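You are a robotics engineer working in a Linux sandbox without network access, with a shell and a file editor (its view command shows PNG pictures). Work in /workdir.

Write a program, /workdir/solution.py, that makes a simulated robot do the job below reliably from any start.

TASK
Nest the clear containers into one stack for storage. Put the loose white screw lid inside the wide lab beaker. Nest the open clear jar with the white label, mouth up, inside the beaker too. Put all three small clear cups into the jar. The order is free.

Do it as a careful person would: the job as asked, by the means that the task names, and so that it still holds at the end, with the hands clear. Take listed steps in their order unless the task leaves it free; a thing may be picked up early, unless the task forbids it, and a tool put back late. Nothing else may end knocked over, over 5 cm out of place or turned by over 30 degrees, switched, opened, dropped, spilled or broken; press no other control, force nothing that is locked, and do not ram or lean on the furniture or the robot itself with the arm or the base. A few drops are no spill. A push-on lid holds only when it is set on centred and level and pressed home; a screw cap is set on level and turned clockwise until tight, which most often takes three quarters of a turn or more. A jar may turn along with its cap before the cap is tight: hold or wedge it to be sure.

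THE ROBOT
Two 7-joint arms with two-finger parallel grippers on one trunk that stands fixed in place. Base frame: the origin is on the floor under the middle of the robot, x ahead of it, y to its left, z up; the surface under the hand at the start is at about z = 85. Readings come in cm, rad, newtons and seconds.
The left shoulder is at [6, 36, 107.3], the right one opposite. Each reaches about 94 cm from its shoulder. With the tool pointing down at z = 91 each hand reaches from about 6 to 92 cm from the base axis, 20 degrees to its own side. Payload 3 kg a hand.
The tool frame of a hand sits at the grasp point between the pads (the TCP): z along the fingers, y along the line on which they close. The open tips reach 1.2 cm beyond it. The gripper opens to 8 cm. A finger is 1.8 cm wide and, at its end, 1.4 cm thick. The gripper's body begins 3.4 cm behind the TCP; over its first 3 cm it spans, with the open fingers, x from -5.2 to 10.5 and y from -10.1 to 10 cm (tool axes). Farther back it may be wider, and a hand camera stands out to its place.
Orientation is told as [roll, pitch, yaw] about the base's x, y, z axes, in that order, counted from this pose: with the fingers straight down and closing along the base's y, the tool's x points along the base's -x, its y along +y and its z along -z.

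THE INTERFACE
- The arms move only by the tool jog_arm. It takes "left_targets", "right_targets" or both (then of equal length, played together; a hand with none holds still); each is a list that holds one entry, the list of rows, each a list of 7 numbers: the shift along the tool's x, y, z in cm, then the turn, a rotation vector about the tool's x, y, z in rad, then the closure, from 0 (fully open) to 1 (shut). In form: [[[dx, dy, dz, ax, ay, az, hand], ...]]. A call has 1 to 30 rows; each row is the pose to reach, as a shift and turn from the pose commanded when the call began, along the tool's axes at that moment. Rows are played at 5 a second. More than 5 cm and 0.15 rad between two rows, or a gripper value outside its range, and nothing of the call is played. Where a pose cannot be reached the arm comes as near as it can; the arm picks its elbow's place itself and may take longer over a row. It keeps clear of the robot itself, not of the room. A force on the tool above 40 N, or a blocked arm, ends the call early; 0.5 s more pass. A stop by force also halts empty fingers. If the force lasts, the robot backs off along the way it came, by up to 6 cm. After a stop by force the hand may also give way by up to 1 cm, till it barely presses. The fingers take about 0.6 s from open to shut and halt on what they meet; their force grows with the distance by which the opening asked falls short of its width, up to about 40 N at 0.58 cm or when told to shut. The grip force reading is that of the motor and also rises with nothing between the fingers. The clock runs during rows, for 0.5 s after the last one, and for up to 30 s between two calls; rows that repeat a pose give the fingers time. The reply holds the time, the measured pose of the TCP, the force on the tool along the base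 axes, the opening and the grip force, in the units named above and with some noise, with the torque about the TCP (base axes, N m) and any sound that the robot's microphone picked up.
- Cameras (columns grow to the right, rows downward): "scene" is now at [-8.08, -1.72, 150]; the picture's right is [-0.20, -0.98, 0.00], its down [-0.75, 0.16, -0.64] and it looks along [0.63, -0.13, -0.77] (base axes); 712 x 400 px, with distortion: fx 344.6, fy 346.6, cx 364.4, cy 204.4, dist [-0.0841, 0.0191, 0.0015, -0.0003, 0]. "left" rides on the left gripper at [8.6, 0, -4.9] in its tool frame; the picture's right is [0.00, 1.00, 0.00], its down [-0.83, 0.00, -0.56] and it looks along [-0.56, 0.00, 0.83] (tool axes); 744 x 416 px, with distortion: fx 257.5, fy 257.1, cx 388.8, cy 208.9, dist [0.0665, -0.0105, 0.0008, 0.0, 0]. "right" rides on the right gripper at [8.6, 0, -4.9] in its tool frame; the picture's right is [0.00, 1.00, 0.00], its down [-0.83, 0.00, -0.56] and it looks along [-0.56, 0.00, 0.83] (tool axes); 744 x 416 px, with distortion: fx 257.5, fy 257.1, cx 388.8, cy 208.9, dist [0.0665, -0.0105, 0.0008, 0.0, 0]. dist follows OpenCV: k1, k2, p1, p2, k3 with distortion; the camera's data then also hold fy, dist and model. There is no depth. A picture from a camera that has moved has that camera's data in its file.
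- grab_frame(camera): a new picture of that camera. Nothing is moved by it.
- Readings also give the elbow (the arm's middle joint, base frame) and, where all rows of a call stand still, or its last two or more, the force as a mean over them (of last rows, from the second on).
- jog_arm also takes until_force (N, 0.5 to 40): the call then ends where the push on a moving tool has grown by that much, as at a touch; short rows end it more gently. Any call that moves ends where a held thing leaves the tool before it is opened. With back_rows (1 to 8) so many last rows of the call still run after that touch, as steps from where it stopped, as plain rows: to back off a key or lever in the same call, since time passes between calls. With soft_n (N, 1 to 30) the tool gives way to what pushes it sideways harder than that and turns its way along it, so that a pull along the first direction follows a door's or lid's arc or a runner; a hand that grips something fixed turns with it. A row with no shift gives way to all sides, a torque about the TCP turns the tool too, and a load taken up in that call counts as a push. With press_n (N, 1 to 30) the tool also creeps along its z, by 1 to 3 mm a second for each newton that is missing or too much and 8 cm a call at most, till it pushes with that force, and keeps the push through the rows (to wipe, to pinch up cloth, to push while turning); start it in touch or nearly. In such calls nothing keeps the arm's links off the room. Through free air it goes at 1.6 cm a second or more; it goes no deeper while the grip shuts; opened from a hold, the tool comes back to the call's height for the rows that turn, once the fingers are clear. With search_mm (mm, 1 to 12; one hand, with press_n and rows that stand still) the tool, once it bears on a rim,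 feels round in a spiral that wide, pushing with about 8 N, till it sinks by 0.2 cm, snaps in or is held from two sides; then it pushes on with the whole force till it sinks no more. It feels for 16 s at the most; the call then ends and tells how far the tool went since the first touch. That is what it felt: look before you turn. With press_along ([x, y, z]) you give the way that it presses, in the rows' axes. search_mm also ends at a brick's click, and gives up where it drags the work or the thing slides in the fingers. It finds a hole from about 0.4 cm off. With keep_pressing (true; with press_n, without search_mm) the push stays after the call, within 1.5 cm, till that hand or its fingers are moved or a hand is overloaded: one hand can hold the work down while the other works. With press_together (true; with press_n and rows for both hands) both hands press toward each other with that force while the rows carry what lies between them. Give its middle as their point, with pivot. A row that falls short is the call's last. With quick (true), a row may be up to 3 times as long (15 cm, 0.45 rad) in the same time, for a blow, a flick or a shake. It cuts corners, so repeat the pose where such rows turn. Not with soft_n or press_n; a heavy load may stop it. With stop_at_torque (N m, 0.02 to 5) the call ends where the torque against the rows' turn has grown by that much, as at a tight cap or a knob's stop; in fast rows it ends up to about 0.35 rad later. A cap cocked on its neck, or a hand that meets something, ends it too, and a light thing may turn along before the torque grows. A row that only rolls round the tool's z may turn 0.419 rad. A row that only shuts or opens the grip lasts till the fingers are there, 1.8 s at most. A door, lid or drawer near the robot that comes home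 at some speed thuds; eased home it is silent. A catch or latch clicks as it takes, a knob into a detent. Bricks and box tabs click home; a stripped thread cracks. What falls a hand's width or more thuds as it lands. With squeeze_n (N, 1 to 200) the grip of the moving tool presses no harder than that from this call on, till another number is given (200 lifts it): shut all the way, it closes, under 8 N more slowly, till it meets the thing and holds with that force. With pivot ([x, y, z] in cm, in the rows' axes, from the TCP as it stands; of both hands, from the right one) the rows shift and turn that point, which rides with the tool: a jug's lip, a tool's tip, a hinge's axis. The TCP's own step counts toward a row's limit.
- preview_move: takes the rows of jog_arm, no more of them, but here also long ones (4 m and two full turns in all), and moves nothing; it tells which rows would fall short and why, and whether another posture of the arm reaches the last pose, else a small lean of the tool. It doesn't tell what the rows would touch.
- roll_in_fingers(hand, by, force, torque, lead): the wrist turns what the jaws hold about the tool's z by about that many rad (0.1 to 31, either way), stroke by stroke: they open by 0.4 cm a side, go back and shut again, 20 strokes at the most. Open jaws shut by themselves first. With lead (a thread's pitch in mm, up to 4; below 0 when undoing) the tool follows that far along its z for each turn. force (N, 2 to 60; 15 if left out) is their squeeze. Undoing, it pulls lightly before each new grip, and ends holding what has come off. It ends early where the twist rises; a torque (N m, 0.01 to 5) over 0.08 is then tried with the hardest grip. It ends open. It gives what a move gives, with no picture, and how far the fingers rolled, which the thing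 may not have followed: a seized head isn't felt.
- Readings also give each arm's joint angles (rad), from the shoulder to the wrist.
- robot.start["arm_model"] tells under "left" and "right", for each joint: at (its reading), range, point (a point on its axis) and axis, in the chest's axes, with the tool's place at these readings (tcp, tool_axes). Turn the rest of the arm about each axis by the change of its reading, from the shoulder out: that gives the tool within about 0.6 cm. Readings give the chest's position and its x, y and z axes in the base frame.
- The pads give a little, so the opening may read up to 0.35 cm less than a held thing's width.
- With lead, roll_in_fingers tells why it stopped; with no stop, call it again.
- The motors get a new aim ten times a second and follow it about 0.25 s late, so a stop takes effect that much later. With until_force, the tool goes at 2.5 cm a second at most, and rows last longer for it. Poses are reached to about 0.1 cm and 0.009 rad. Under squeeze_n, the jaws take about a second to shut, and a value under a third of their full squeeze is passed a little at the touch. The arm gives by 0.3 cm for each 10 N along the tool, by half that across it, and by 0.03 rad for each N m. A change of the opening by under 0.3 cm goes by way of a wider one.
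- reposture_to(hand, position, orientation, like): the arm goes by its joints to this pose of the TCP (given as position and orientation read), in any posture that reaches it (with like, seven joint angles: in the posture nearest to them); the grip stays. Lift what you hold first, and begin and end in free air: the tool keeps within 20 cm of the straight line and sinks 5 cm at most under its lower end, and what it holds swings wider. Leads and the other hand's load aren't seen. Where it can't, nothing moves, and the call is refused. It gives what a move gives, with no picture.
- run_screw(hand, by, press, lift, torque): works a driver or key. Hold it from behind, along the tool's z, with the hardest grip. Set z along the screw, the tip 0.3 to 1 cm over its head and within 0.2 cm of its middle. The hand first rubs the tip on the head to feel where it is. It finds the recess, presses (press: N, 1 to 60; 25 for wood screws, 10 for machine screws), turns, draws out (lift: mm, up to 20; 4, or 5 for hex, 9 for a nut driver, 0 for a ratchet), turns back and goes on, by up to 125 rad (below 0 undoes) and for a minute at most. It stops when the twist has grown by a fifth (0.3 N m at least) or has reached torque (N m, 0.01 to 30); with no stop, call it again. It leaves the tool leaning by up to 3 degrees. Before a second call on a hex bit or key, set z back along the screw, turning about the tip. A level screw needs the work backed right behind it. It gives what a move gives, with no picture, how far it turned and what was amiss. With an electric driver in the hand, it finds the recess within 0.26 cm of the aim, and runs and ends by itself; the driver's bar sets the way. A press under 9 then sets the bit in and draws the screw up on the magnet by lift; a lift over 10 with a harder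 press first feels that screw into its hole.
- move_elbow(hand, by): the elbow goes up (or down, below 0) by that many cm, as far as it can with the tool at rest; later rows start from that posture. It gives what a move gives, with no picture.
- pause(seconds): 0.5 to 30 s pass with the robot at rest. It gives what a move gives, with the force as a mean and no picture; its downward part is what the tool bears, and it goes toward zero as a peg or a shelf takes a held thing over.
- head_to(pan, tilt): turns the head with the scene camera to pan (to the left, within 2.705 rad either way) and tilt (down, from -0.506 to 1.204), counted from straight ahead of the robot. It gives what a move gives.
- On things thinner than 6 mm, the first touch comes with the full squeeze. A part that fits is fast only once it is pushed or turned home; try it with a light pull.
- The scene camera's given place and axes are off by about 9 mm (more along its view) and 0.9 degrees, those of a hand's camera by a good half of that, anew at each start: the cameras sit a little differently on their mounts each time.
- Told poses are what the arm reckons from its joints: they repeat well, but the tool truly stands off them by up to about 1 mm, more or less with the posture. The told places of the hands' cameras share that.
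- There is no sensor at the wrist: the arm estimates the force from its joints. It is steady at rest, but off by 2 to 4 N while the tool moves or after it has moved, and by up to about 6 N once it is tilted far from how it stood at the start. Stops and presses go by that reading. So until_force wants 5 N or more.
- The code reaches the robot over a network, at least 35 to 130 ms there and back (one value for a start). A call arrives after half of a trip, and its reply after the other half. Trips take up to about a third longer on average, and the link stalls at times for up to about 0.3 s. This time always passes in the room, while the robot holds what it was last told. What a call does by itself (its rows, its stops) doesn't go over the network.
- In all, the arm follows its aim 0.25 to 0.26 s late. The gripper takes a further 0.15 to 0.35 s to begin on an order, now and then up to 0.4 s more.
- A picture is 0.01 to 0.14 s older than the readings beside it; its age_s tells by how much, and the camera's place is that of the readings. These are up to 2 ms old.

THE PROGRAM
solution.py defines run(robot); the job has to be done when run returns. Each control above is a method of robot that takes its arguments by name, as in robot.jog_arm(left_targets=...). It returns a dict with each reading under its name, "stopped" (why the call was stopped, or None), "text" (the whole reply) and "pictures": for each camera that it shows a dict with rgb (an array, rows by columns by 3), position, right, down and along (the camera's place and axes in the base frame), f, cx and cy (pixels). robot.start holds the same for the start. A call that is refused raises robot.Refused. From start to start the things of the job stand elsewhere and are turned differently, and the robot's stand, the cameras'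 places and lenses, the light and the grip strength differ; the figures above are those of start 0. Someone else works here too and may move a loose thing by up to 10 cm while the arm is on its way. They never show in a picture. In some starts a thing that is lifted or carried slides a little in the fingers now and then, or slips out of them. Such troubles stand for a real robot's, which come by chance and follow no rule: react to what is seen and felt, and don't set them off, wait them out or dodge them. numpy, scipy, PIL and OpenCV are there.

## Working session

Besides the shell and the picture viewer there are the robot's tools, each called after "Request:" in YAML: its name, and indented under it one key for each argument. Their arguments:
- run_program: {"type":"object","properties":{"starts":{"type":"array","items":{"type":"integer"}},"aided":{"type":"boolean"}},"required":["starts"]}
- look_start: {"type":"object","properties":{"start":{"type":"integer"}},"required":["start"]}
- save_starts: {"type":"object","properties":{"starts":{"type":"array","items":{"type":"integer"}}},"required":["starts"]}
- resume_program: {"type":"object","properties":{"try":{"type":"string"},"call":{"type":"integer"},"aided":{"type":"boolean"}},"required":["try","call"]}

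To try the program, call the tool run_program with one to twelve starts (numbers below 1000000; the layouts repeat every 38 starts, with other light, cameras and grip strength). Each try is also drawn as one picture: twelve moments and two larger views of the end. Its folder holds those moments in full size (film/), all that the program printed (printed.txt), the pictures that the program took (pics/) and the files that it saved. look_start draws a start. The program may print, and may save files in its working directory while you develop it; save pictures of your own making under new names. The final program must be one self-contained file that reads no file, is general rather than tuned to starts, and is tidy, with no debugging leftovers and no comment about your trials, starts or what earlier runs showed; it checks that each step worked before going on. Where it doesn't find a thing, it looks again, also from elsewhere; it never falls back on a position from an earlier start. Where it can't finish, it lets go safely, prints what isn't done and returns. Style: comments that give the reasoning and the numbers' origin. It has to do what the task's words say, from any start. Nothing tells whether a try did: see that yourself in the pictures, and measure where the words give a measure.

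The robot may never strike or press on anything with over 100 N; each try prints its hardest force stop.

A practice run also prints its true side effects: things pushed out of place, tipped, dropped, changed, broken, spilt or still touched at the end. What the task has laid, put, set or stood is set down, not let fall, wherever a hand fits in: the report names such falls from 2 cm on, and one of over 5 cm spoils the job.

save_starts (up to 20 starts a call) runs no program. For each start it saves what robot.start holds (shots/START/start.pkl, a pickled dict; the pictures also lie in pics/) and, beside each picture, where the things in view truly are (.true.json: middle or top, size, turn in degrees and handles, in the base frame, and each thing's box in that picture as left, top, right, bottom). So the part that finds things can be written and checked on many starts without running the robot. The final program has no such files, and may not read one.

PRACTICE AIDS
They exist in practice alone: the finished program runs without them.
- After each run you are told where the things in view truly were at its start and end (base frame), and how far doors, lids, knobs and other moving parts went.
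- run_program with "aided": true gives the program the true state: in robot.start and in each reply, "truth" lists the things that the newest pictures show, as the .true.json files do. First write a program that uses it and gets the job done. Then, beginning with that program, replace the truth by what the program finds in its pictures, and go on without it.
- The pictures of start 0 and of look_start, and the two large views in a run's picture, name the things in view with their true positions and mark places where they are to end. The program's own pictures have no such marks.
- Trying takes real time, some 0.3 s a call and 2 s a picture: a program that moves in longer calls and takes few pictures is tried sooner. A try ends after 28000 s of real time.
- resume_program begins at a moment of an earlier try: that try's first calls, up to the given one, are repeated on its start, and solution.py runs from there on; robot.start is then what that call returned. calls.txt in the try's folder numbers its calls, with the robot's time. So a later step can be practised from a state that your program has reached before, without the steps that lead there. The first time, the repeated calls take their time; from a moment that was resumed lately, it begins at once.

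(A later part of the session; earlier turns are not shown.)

View /workdir/v/a.png

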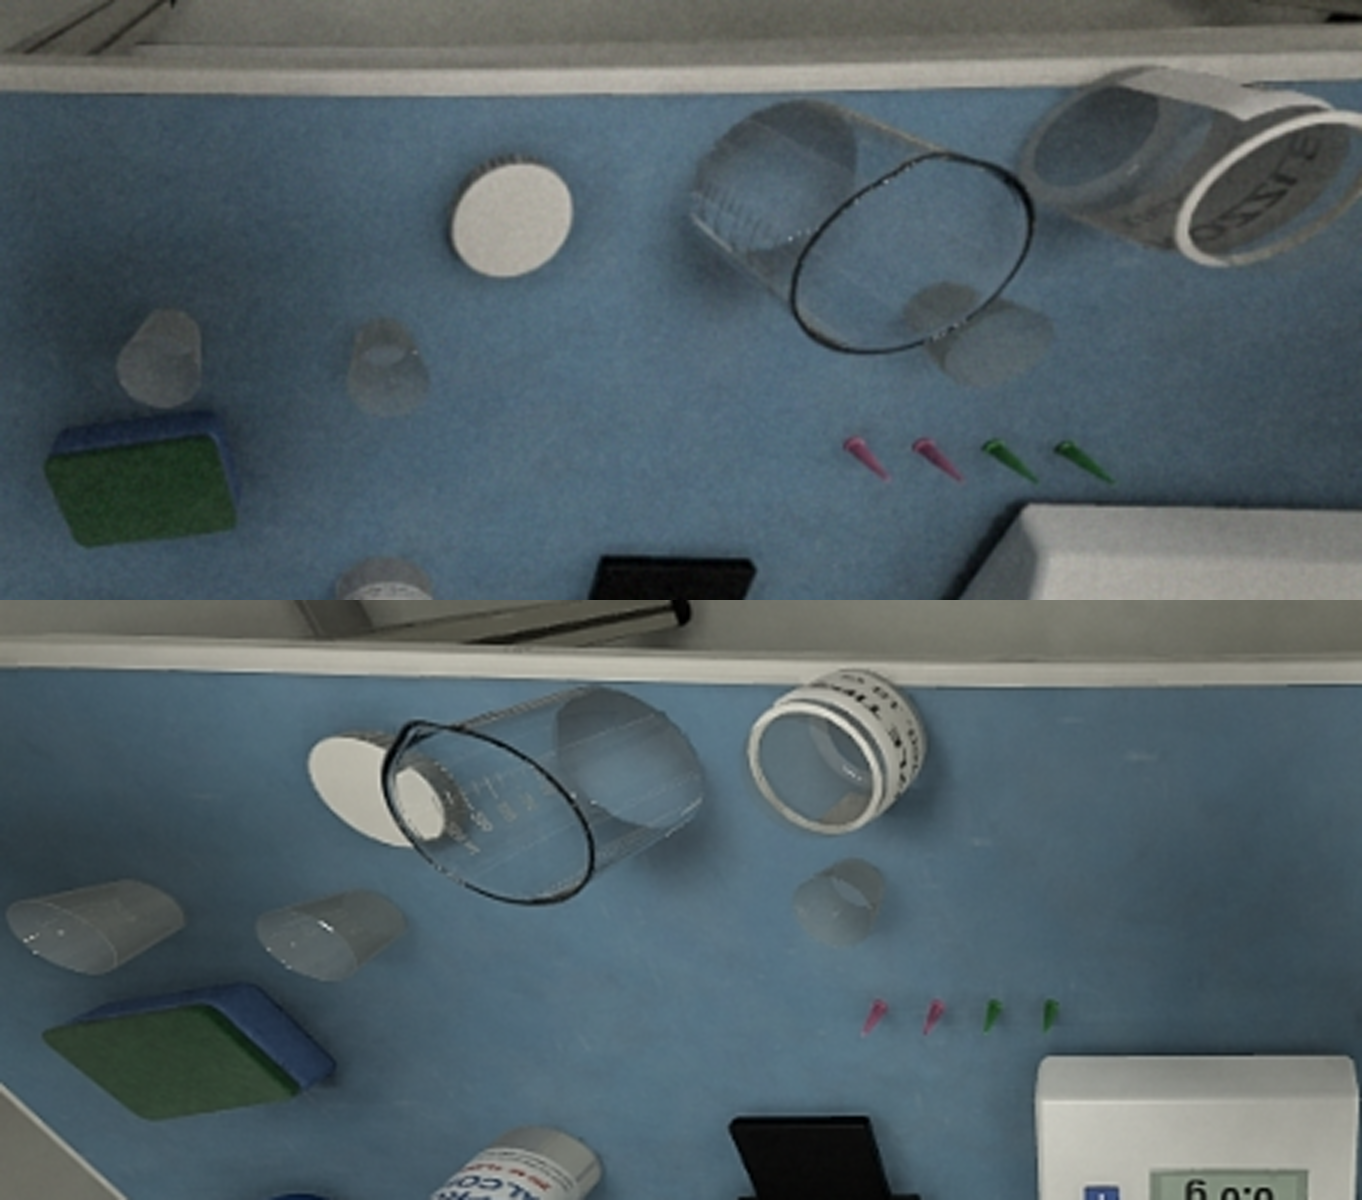

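View /workdir/v/b.png

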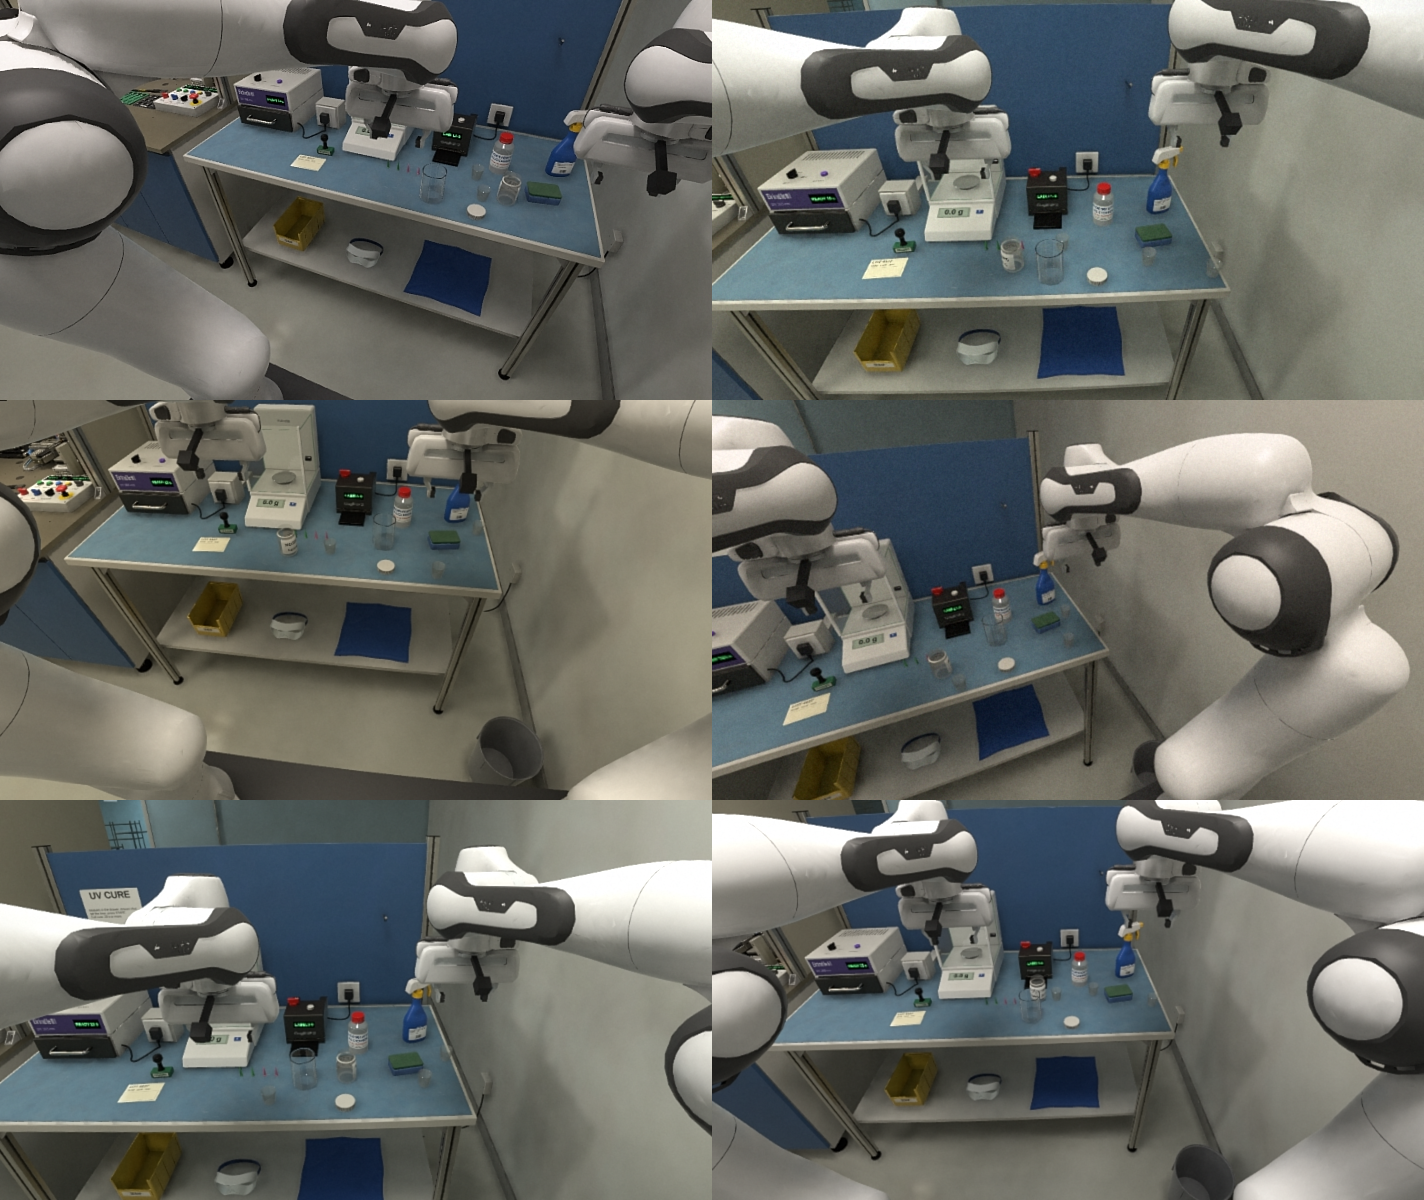

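```bash
cd /workdir; mkdir -p dev; cat > dev/base.py <<'E'
import numpy as np, pickle, time
from scipy.spatial.transform import Rotation as Rot
R0=np.diag([-1.,1,-1])
def ori2R(o): return Rot.from_euler('xyz',o).as_matrix()@R0
def toolR(yaw=0,tilt=0,spin=0):
    # tilt>0: fingers lean outward along heading yaw
    return Rot.from_euler('z',yaw).as_matrix()@Rot.from_euler('y',-tilt).as_matrix()@Rot.from_euler('z',spin).as_matrix()@R0
class Bot:
    def __init__(s,robot):
        s.r=robot; s.last=robot.start; s.grip={'left':0.,'right':0.}; s.log=[]
    def pose(s,h):
        return np.array(s.last[h+'_position']),ori2R(s.last[h+'_orientation'])
    def jog(s,h,rows,**k):
        s.last=s.r.jog_arm(**{h+'_targets':[rows]},**k)
        if s.last['stopped']: print('STOP',s.last['stopped'])
        return s.last
    def move(s,h,p,R=None,g=None,step=3.,astep=.12,**k):
        p0,Rc=s.pose(h)
        if R is None: R=Rc
        if g is not None: s.grip[h]=g
        d=Rc.T@(np.array(p,float)-p0); rv=Rot.from_matrix(Rc.T@R).as_rotvec()
        n=int(max(1,np.ceil(np.linalg.norm(d)/step),np.ceil(np.linalg.norm(rv)/astep)))
        if n>30:
            s.move(h,p0+Rc@d/2,Rc@Rot.from_rotvec(rv/2).as_matrix(),step=step,astep=astep,**k)
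            return s.move(h,p,R,step=step,astep=astep,**k)
        rows=[[*map(float,d*i/n),*map(float,rv*i/n),float(s.grip[h])] for i in range(1,n+1)]
        return s.jog(h,rows,**k)
    def go(s,h,p,R=None,**k):
        s.move(h,p,R,**k); return s.move(h,p,R)
    def hand(s,h,g,n=3,**k):
        s.grip[h]=g
        return s.jog(h,[[0,0,0,0,0,0,float(g)]]*n,**k)
    def snap(s,c,tag=''):
        r=s.r.grab_frame(camera=c); s.last={**s.last,**r}
        s.log.append((tag,c,r)); return r
    def show(s,h,tag=''):
        l=s.last; print(tag,l['clock'],l[h+'_position'],l[h+'_orientation'],'F',l[h+'_wrist_force'],'w',l[h+'_grip_width'],'gf',l[h+'_gripper_force'])
    def save(s):
        pickle.dump(s.log,open('log.pkl','wb'))
def things(r,name):
    return [t for t in r['truth'] if t['name']==name and t['centre'][2]<96.9]
E
cat > dev/e1.py <<'E'
def run(robot):
    b=Bot(robot)
    print(type(robot.start['truth']), robot.start['truth'][:2] if isinstance(robot.start['truth'],list) else robot.start['truth'].keys())
    t=time.time()
    r=b.move('left',[55,40,122],toolR())
    print(r.keys(), r['pictures'].keys()); print(r['text']); print(time.time()-t)
    r=b.snap('left'); print(r.keys()); print(r['text'])
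    R=toolR()
    for p in ([64.4,3.3,110],[63,15.6,102],[64.4,3.3,102]):
        b.go('right',p,R); b.show('right'); b.snap('right')
    # camera straight down
    R=toolR(0,-0.595)
    def campose(c,R): return np.array(c)-R@np.array([8.6,0,-4.9])
    for c in ([63,15.6,108],[64.4,3.3,110]):
        b.go('right',campose(c,R),R); b.show('right'); b.snap('right')
    R=toolR()
    b.go('right',[70,-13,105],R)
    b.go('right',[72.9,-13.2,92],R); b.snap('right')
    b.hand('right',1.); b.show('right'); b.snap('right')
    b.hand('right',.5); b.show('right'); b.snap('right')
    b.hand('right',0)
    b.go('right',[66,-10,105],R)
    # look at the other hand from the side
    b.go('left',[55,12,112],toolR())
    b.go('right',[45,-22,110],toolR(np.pi/2,0.9)); b.show('right'); b.snap('right')
    b.go('left',[50,4,112],toolR(np.pi/2)); b.show('left'); b.snap('right'); b.snap('scene')
    b.hand('left',1.); b.snap('right')
    b.save()
E
cat dev/base.py dev/e1.py > solution.py
```

```text
(no output)
```

Request:
run_program:
  starts: [0]
  aided: true

```text
start 0: the program ran to its end; ended at 43 s after 40 calls; force stops 0; side effects: none; picture: runs/003_start0/film.png
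truly, at the start (base frame, cm): lid middle [66.0, -8.0, 85.7], turned -90.0 degrees; lab beaker middle [64.4, 3.3, 89.7], turned 13.0 degrees; nozzle tip jar middle [63.0, 15.6, 89.4], turned -175.0 degrees; purge cup middle [70.9, 13.1, 87.0], turned -77.0 degrees; purge cup middle [72.5, -24.1, 87.0], turned 103.0 degrees; purge cup middle [72.9, -13.2, 87.0], turned 37.0 degrees; lid middle [91.0, -12.0, 97.3], turned -90.0 degrees; sponge middle [81.0, -26.0, 86.6]; nozzle tip middle [79.0, 23.0, 86.5], turned -90.0 degrees; nozzle tip middle [79.0, 19.5, 86.5], turned -90.0 degrees; lab balance tare button middle [89.4, 26.0, 91.1], slid to -0.0 (shut 0.0, open 0.2); alcohol bottle middle [91.0, -12.0, 91.4], turned -90.0 degrees; pre-inked stamp middle [79.5, 47.0, 88.7], turned -85.0 degrees; nozzle tip middle [79.0, 16.0, 86.5], turned -90.0 degrees; lot card middle [72.0, 50.0, 85.0], turned -86.0 degrees; nozzle tip middle [79.0, 12.5, 86.5], turned -90.0 degrees
truly, at the end (base frame, cm): lid middle [66.0, -8.0, 85.7], turned -90.0 degrees; lab beaker middle [64.4, 3.3, 89.7], turned 13.0 degrees; nozzle tip jar middle [63.0, 15.6, 89.4], turned -175.0 degrees; purge cup middle [70.9, 13.1, 87.0], turned -77.0 degrees; purge cup middle [72.5, -24.1, 87.0], turned 103.0 degrees; purge cup middle [72.9, -13.2, 87.0], turned 37.0 degrees; nozzle tip middle [79.0, 12.5, 86.5], turned -90.0 degrees; nozzle tip middle [79.0, 16.0, 86.5], turned -90.0 degrees; nozzle tip middle [79.0, 19.5, 86.5], turned -90.0 degrees; sponge middle [81.0, -26.0, 86.6]; nozzle tip middle [79.0, 23.0, 86.5], turned -90.0 degrees
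truly, parts that move: lab balance tare button slides from 0 (shut) to 2 (open) mm: -0 at the start, -0 to -0 on the way, -0 at the end; degreaser spray bottle trigger turns from 0 (shut) to 20 (open) degrees: -0 at the start, -0 to -0 on the way, -0 at the end; white print button slides from 0 (shut) to 4 (open) mm: -0 at the start, -0 to -0 on the way, -0 at the end; printer power switch turns from 0 (shut) to 90 (open) degrees: 90 at the start, 90 to 90 on the way, 90 at the end; lab balance side door slides from 0 (shut) to 108 (open) mm: 0 at the start, 0 to 0 on the way, 0 at the end
<class 'list'> [{'name': 'lid', 'centre': [66.0, -8.0, 85.7], 'size': [5.2, 5.2, 1.5], 'yaw': -90.0, 'tilt': 0, 'foot_top_z': [85.0, 86.5]}, {'name': 'lab beaker', 'centre': [64.4, 3.3, 89.7], 'size': [7.5, 7.1, 9.5], 'yaw': 13.0, 'tilt': 0, 'foot_top_z': [85.0, 94.5]}]
dict_keys(['stopped', 'text', 'clock', 'left_position', 'left_orientation', 'left_wrist_force', 'left_moment', 'left_grip_width', 'left_gripper_force', 'left_joint angles', 'left_elbow', 'right_position', 'right_orientation', 'right_wrist_force', 'right_moment', 'right_grip_width', 'right_gripper_force', 'right_joint angles', 'right_elbow', "left joints allow a turn about the tool's z of", 'chest position', 'chest axes', 'head pan, tilt', 'truth', 'pictures']) dict_keys([])
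clock: 1.8
left_position: [54.98, 40.06, 122.04]
left_orientation: [0.0, 0.0, 0.002]
left_wrist_force: [0.3, 1.1, -0.3]
left_moment: [-0.19, -0.03, -0.1]
left_grip_width: 8.0
left_gripper_force: 0.2
left_joint angles: [0.021, -0.22, -0.091, 1.93, -0.021, 1.431, -0.065]
left_elbow: [7.11, 36.7, 139.89]
right_position: [61.04, -17.45, 116.97]
right_orientation: [0.0, 0.002, 0.0]
right_wrist_force: [-0.9, -0.5, 0.8]
right_moment: [0.11, -0.23, 0.12]
right_grip_width: 8.0
right_gripper_force: 0.0
right_joint angles: [0.244, 0.058, 0.084, 1.742, -0.003, 1.342, 0.328]
right_elbow: [15.6, -32.9, 138.39]
left joints allow a turn about the tool's z of: [3.665, -2.094]
chest position: [-0.01, 0.02, 107.29]
chest axes: [[1.0, 0.0001, 0.0001], [-0.0001, 1.0, 0.0], [-0.0001, 0.0, 1.0]]
head pan, tilt: [-0.204, 0.878]
1.6412677764892578
dict_keys(['stopped', 'text', 'taken', 'truth', 'pictures'])
taken
 4.8 [64.4, 3.32, 110.01] [0.0, 0.002, 0.0] F [-0.5, 0.4, -0.5] w 8.0 gf 0.1
 7.2 [63.09, 15.61, 101.94] [-0.002, 0.005, 0.009] F [0.2, 0.2, -1.4] w 8.0 gf 0.0
 9.6 [64.46, 3.26, 102.07] [-0.005, -0.004, -0.009] F [-0.6, 1.3, 0.5] w 8.0 gf 0.0
 12.0 [65.71, 8.69, 100.78] [-0.004, 0.258, 0.0] F [-0.6, -0.8, 0.9] w 8.0 gf 0.1
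 13.7 [65.72, 8.32, 100.7] [-0.003, 0.269, 0.0] F [-1.6, -0.7, 0.7] w 8.0 gf 0.1
 21.1 [72.91, -13.24, 91.99] [-0.002, -0.002, 0.001] F [-0.5, 1.1, 0.6] w 0.0 gf 30.9
 22.9 [72.91, -13.24, 91.99] [-0.002, -0.002, 0.001] F [-0.2, 1.2, 0.7] w 4.0 gf 0.0
 35.1 [45.04, -21.94, 109.94] [0.007, -0.897, 1.567] F [-0.5, 2.2, -0.9] w 8.0 gf 0.1
 41.3 [50.02, 3.97, 112.04] [-0.002, 0.0, 1.573] F [-0.9, 1.0, 0.2] w 8.0 gf 0.0
```

```bash
cd /workdir; ls runs/003_start0 runs/003_start0/pics; cat runs/003_start0/calls.txt | cut -c1-200 | head -50; python3 -c "
import cv2,numpy as np,glob
fs=sorted(glob.glob('runs/003_start0/pics/*right.png'));print(fs)
ims=[cv2.imread(f) for f in fs]
ims=ims[-12:]
while len(ims)%2: ims.append(ims[0]*0)
cv2.imwrite('v/a.png',np.vstack([np.hstack(ims[i:i+2]) for i in range(0,6,2)]))
cv2.imwrite('v/b.png',np.vstack([np.hstack(ims[i:i+2]) for i in range(6,len(ims),2)]))
"
```

```text
runs/003_start0:
calls.txt
film
film.png
log.pkl
pics
printed.txt
solution.py

runs/003_start0/pics:
000_left.json
000_left.png
000_right.json
000_right.png
000_scene.json
000_scene.png
002_left.json
002_left.png
005_right.json
005_right.png
009_right.json
009_right.png
012_right.json
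012_right.png
016_right.json
016_right.png
019_right.json
019_right.png
025_right.json
025_right.png
027_right.json
027_right.png
029_right.json
029_right.png
040_right.json
040_right.png
044_right.json
044_right.png
045_scene.json
045_scene.png
047_right.json
047_right.png
1 1.8 s jog_arm
2 1.8 s grab_frame
3 4.0 s jog_arm
4 4.8 s jog_arm
5 4.8 s grab_frame
6 6.4 s jog_arm
7 7.2 s jog_arm
8 7.3 s grab_frame
9 8.9 s jog_arm
10 9.6 s jog_arm
11 9.7 s grab_frame
12 11.3 s jog_arm
13 12.0 s jog_arm
14 12.1 s grab_frame
15 12.9 s jog_arm
16 13.7 s jog_arm
17 13.7 s grab_frame
18 16.1 s jog_arm
19 16.9 s jog_arm
20 18.4 s jog_arm
21 19.2 s jog_arm
22 19.3 s grab_frame
23 21.1 s jog_arm
24 21.1 s grab_frame
25 22.9 s jog_arm
26 23.0 s grab_frame
27 24.6 s jog_arm
28 26.5 s jog_arm
29 27.3 s jog_arm
30 29.8 s jog_arm
31 30.6 s jog_arm
32 34.3 s jog_arm
33 35.1 s jog_arm
34 35.1 s grab_frame
35 40.5 s jog_arm
36 41.3 s jog_arm
37 41.3 s grab_frame
38 41.4 s grab_frame
39 43.4 s jog_arm
40 43.5 s grab_frame
['runs/003_start0/pics/000_right.png', 'runs/003_start0/pics/005_right.png', 'runs/003_start0/pics/009_right.png', 'runs/003_start0/pics/012_right.png', 'runs/003_start0/pics/016_right.png', 'runs/003_start0/pics/019_right.png', 'runs/003_start0/pics/025_right.png', 'runs/003_start0/pics/027_right.png', 'runs/003_start0/pics/029_right.png', 'runs/003_start0/pics/040_right.png', 'runs/003_start0/pics/044_right.png', 'runs/003_start0/pics/047_right.png']
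```

View /workdir/v/a.png

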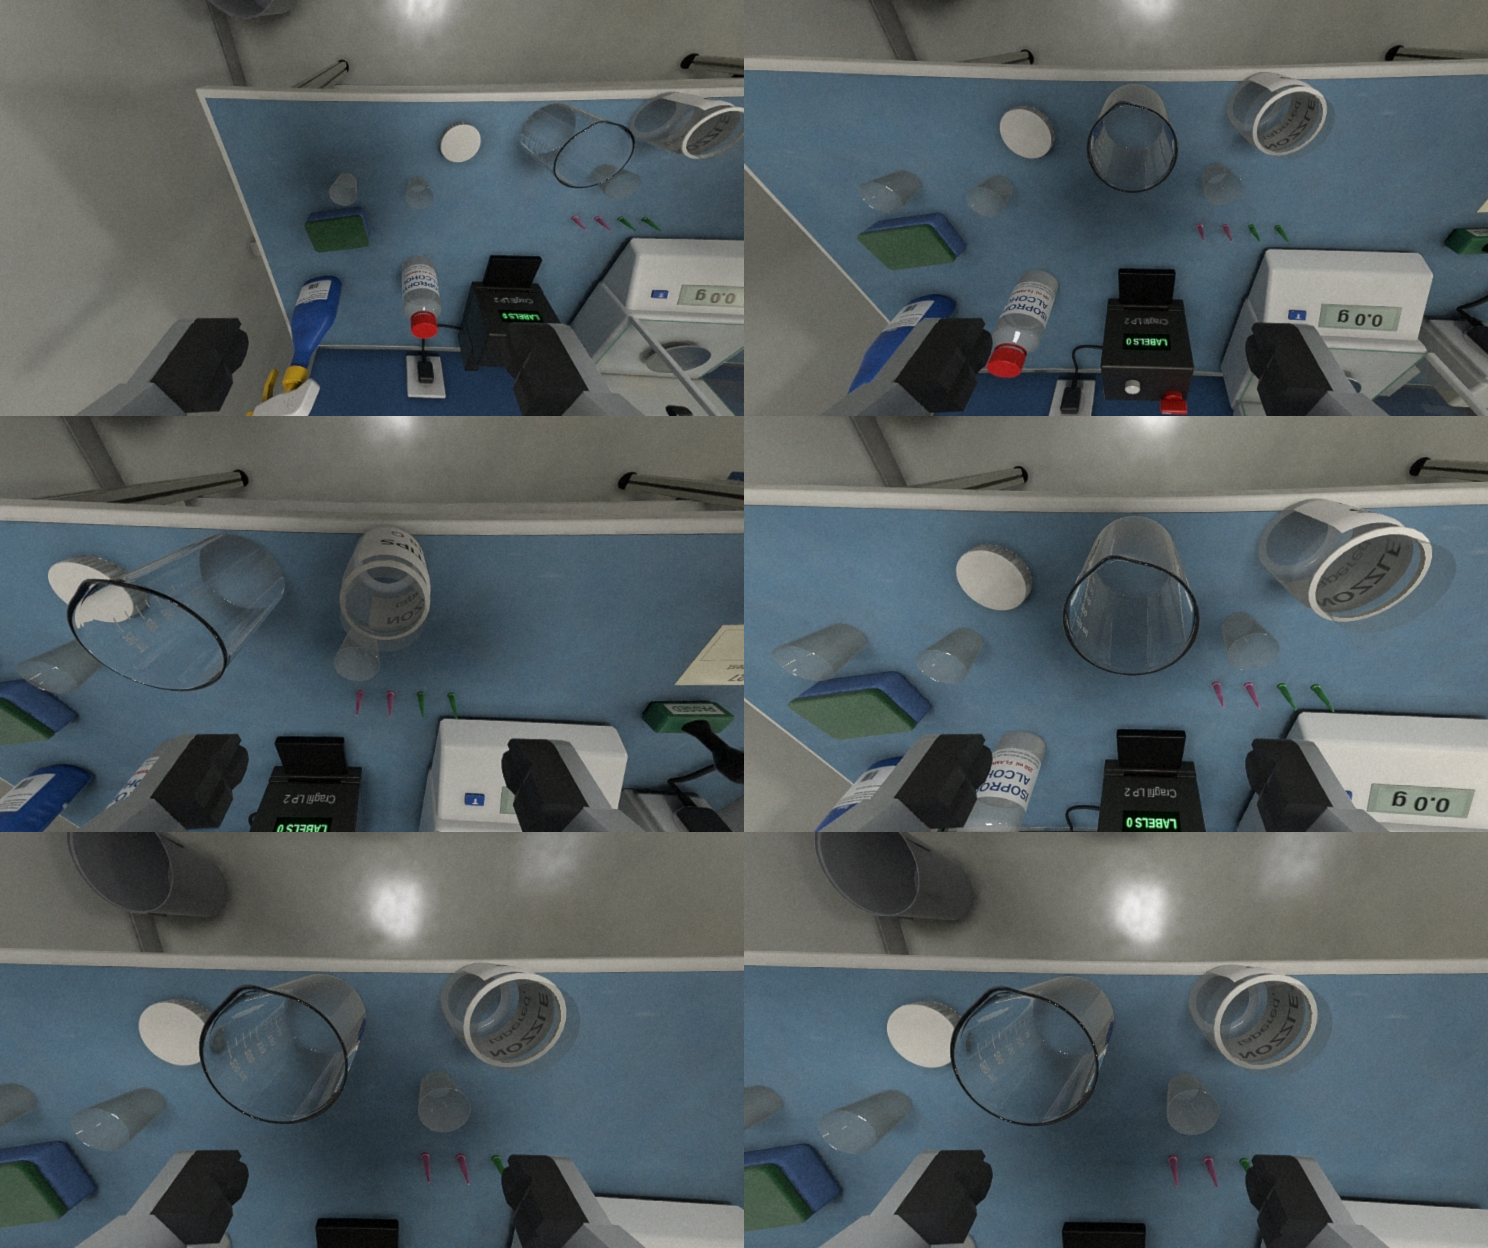

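View /workdir/v/b.png

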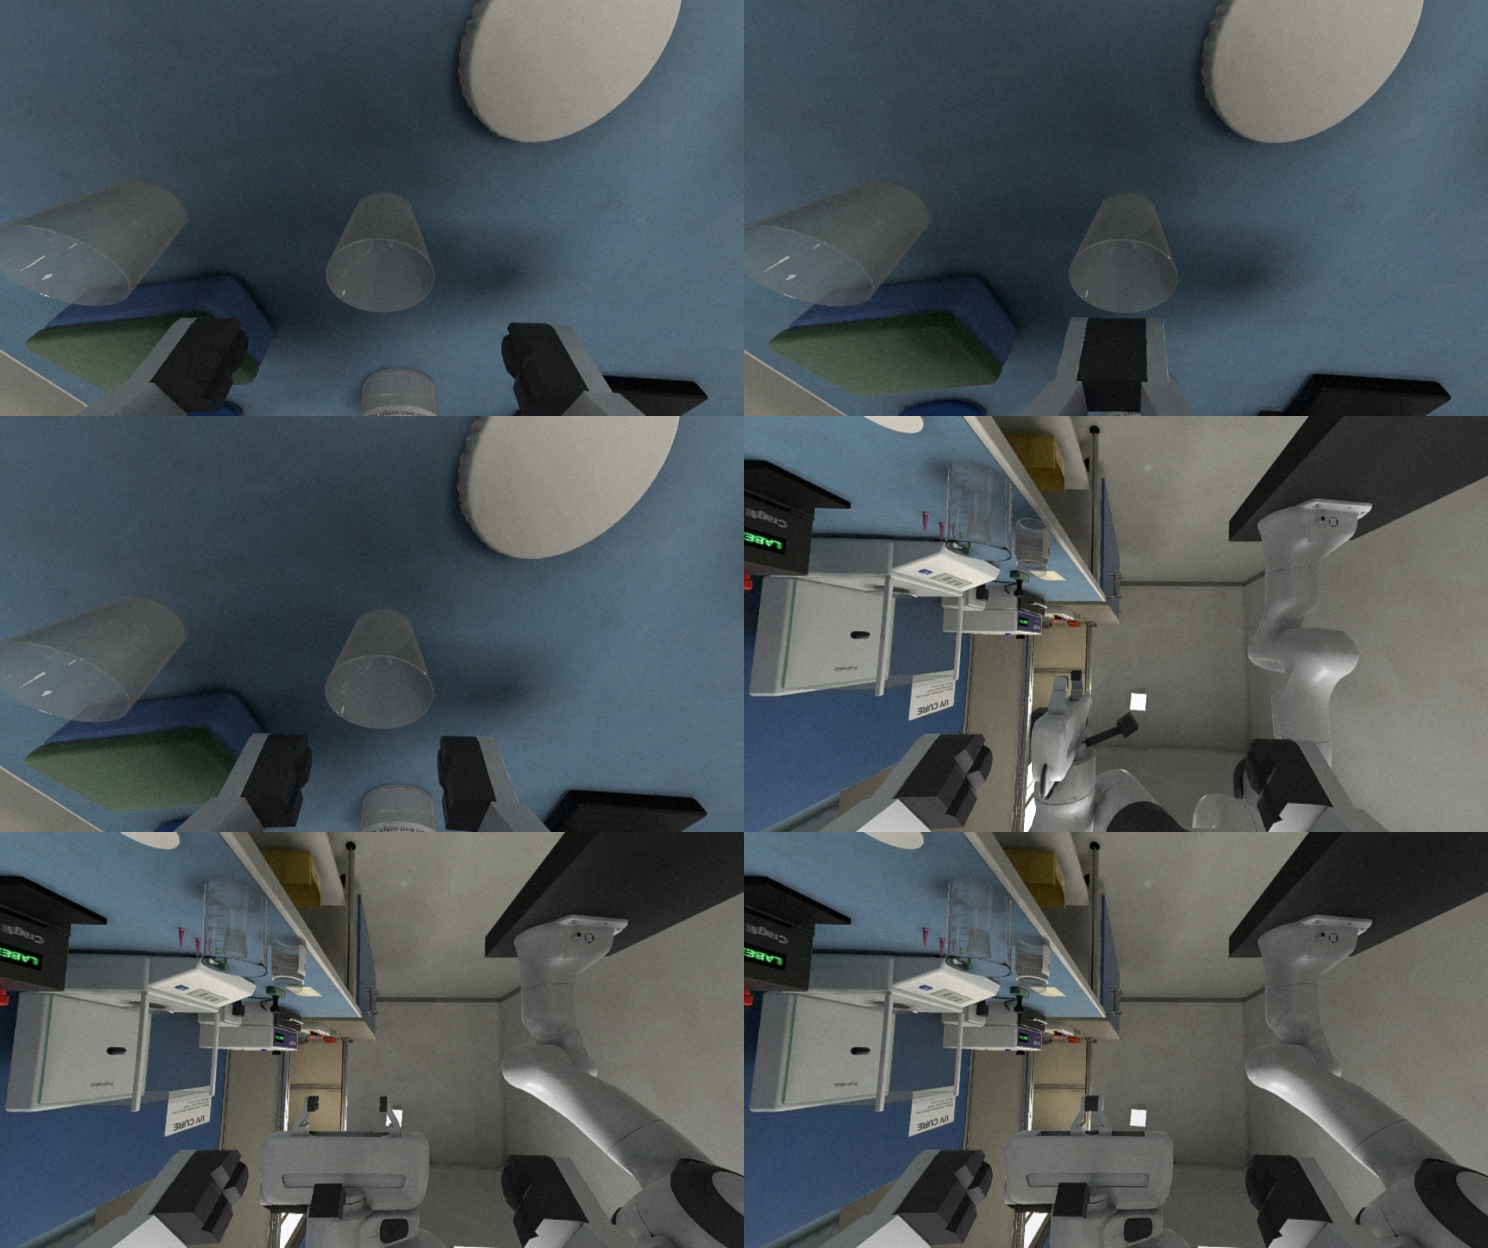

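View /workdir/runs/003_start0/film.png

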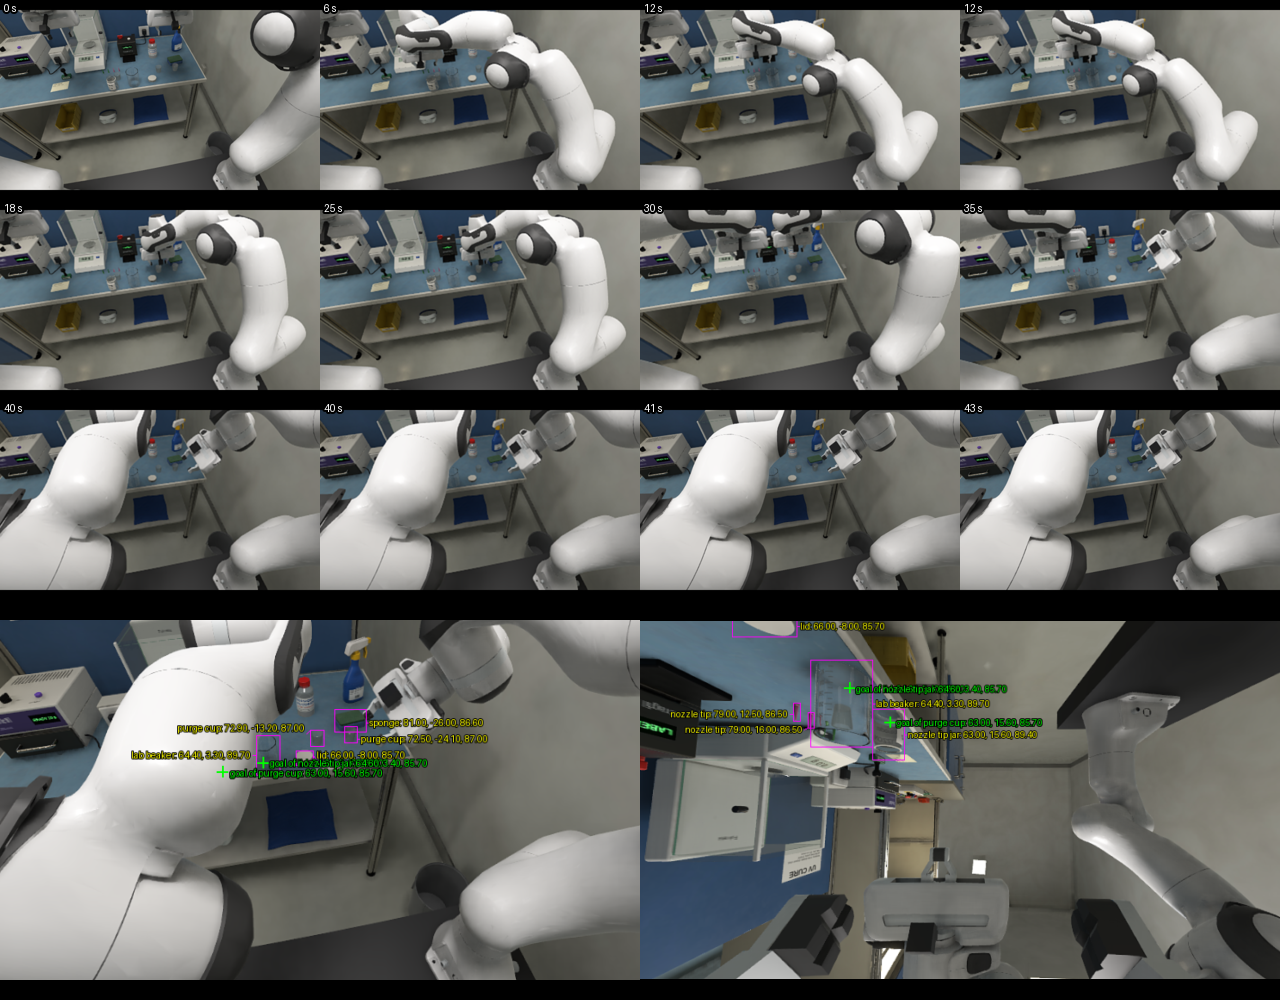

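```bash
cd /workdir; cat > dev/cam.py <<'E'
import numpy as np, cv2
def proj(pic,P):
    P=np.asarray(P,float)
    d=P-np.asarray(pic['position'])
    z=d@pic['along']; x=d@pic['right']/z; y=d@pic['down']/z
    k1,k2,p1,p2,k3=pic['dist']; r2=x*x+y*y; f=1+r2*(k1+r2*(k2+r2*k3))
    xd=x*f+2*p1*x*y+p2*(r2+2*x*x); yd=y*f+p1*(r2+2*y*y)+2*p2*x*y
    return np.stack([pic['f']*xd+pic['cx'],pic['fy']*yd+pic['cy']],-1)
def ray(pic,uv):
    K=np.array([[pic['f'],0,pic['cx']],[0,pic['fy'],pic['cy']],[0,0,1]])
    n=cv2.undistortPointsIter(np.asarray(uv,float).reshape(-1,1,2),K,np.asarray(pic['dist'],float),None,None,(3,50,1e-9))[:,0]
    return n[:,:1]*pic['right']+n[:,1:]*pic['down']+pic['along']
def plane(pic,c,u,v,w,h,s):
    a=(np.arange(int(w*s))+.5)/s-w/2; b=(np.arange(int(h*s))+.5)/s-h/2
    P=np.array(c,float)+a[None,:,None]*np.array(u,float)+b[:,None,None]*np.array(v,float)
    uv=proj(pic,P).astype(np.float32)
    im=cv2.remap(pic['rgb'][...,::-1],uv[...,0],uv[...,1],cv2.INTER_CUBIC)
    return im
def grid(im,w,h,s,col=(0,255,255)):
    im=im.copy()
    for i in range(-int(w/2),int(w/2)+1):
        for j in range(-int(h/2),int(h/2)+1):
            cv2.circle(im,(int((i+w/2)*s),int((j+h/2)*s)),2 if (i%5==0 and j%5==0) else 1,col if (i or j) else (0,0,255),-1)
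    return im
E
python3 -c "
import pickle,sys;sys.path.insert(0,'dev')
from cam import *
L=pickle.load(open('runs/003_start0/log.pkl','rb'))
P=[r['pictures'][c] for t,c,r in L]
print(len(P))
a=grid(plane(P[9],[55,8,118],[1,0,0],[0,0,-1],28,24,25),28,24,25)
b=grid(plane(P[12],[50,4,118],[1,0,0],[0,0,-1],28,24,25),28,24,25)
c=grid(plane(P[4],[63,15.6,93.8],[0,1,0],[1,0,0],10,10,46.7),10,10,46.7)
d=grid(plane(P[4],[64.4,3.3,94.5],[0,1,0],[1,0,0],10,10,46.7),10,10,46.7)
e=grid(plane(P[6],[72.9,-13.2,89],[0,1,0],[1,0,0],10,10,46.7),10,10,46.7)
cv2.imwrite('v/a.png',np.vstack([np.hstack([a,b]),np.hstack([c,d,e])[:,:1400]]))
"
```

```text
13
```

View /workdir/v/a.png

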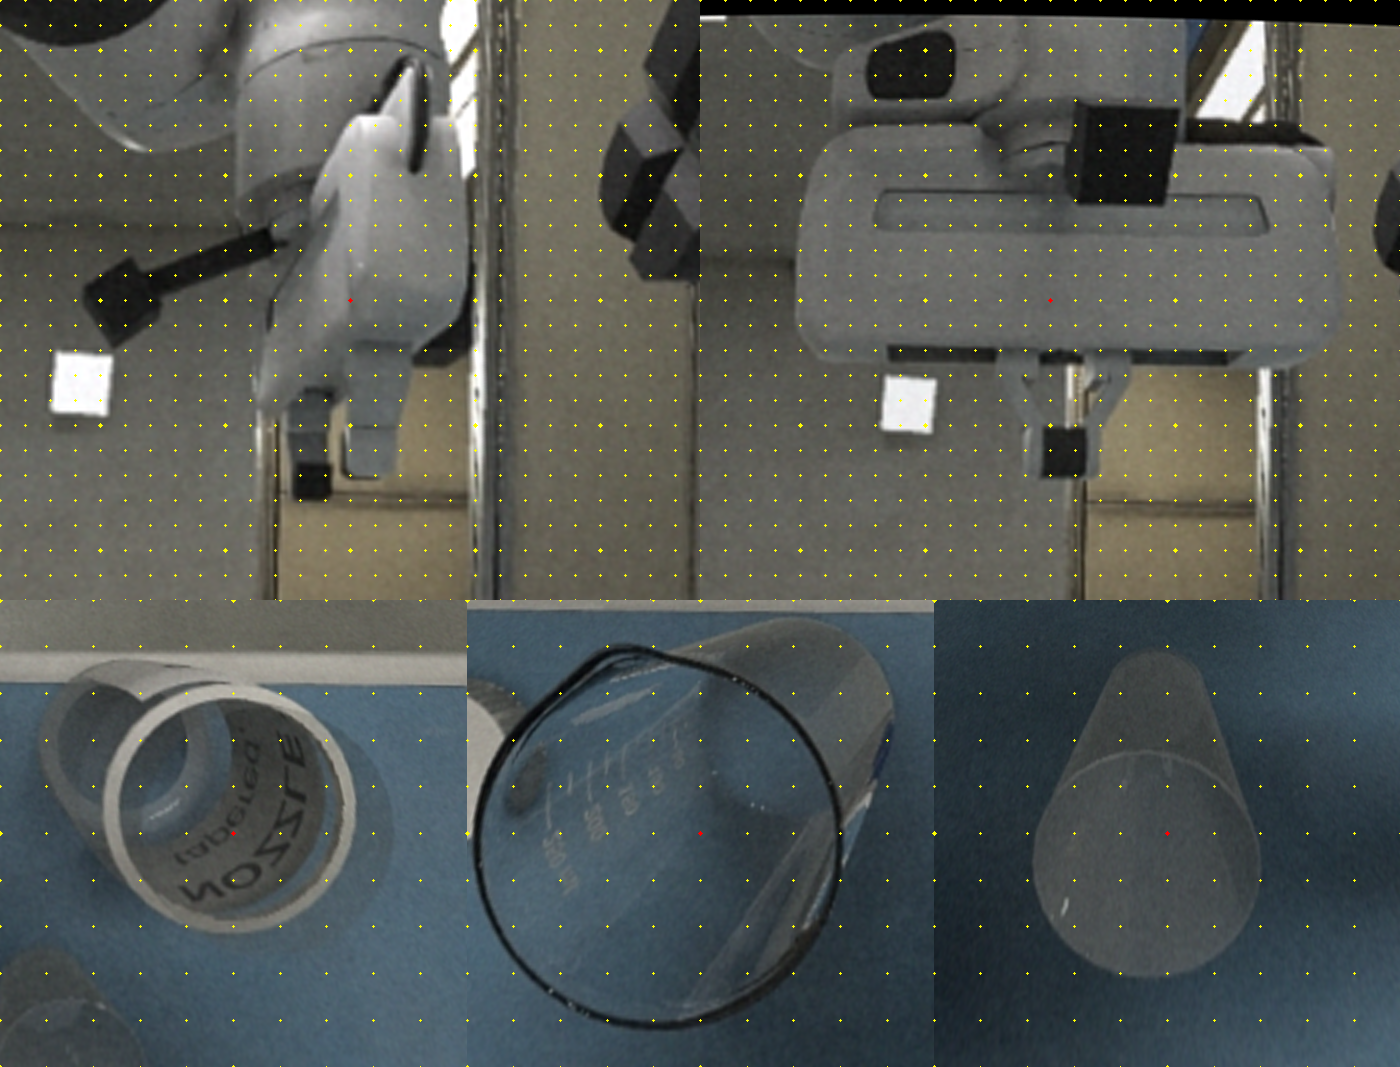

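```bash
cd /workdir; cat > dev/e2.py <<'E'
def pr(b,h='right'):
    r=b.snap(h)
    for t in r['truth']:
        if t['name'] in('lid','lab beaker','nozzle tip jar','purge cup') and t['centre'][0]<88: print('     ',t['name'],t['centre'],t.get('tilt'),t.get('foot_top_z'))
def run(robot):
    b=Bot(robot); h='right'
    b.move('left',[55,40,122],toolR())
    R=toolR()
    def pick(p,z,R,sq=8,pre=0.):
        b.move(h,[*p,104],R,g=pre); b.go(h,[*p,z+5],R); b.go(h,[*p,z],R,step=1.5)
        b.hand(h,1.,squeeze_n=sq); b.show(h,'gripped')
        b.move(h,[*p,z+3],R,step=1); b.move(h,[*p,104],R); b.show(h,'lifted'); pr(b)
    def place(p,z,R,g):
        b.go(h,[*p,104],R); b.go(h,[*p,z+3],R); b.move(h,[*p,z],R,step=.5,until_force=6); b.show(h,'down'); pr(b)
        r=b.hand(h,g,n=5); print([l for l in r['text'].split('\n') if 'sound' in l or 'heard' in l]); b.move(h,[*p,104],R); pr(b)
    A=[72.9,-13.2]
    pick([72.5,-24.1],89.4,R,pre=.2); place(A,90.8,R,.3)
    pick([70.9,13.1],89.4+0,toolR(0.0),pre=.2) if False else None
    R2=toolR(-0.0,0.0,0.0)
    R2=toolR(0,0,-1.0)
    R2=toolR(0,0,0)
    # third cup stands behind the jar: turn the hand so that the camera passes between jar and beaker
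    R2=toolR(0,0,0.45)
    R2=toolR(0,0,-np.pi/2*0+1.57)
    pick([70.9,13.1],89.6,toolR(0,0.15,-0.0+0.0) if False else toolR(0.6,0.0,-2.2),pre=.2)
    place(A,91.8,R,.3)
    pick(A,89.7,R,pre=.2)
    b.move(h,[63,15.6,104],R)
    place([63,15.6],95.2,R,.35)
    pick([66,-8],86.6,toolR(0,0,np.pi/2),sq=15)
    place([64.4,3.3],95.9,R,.15)
    pick([63,15.6],94.2,R,sq=20)
    b.move(h,[63,15.6,107],R); b.go(h,[64.4,3.3,107],R)
    b.go(h,[64.4,3.3,99],R); b.move(h,[64.4,3.3,95.6],R,step=.5,until_force=6); b.show(h,'down'); pr(b)
    b.hand(h,0.1); b.move(h,[66,3.3,106],R); pr(b)
    b.save()
E
cat dev/base.py dev/e2.py > solution.py
```

```text
(no output)
```

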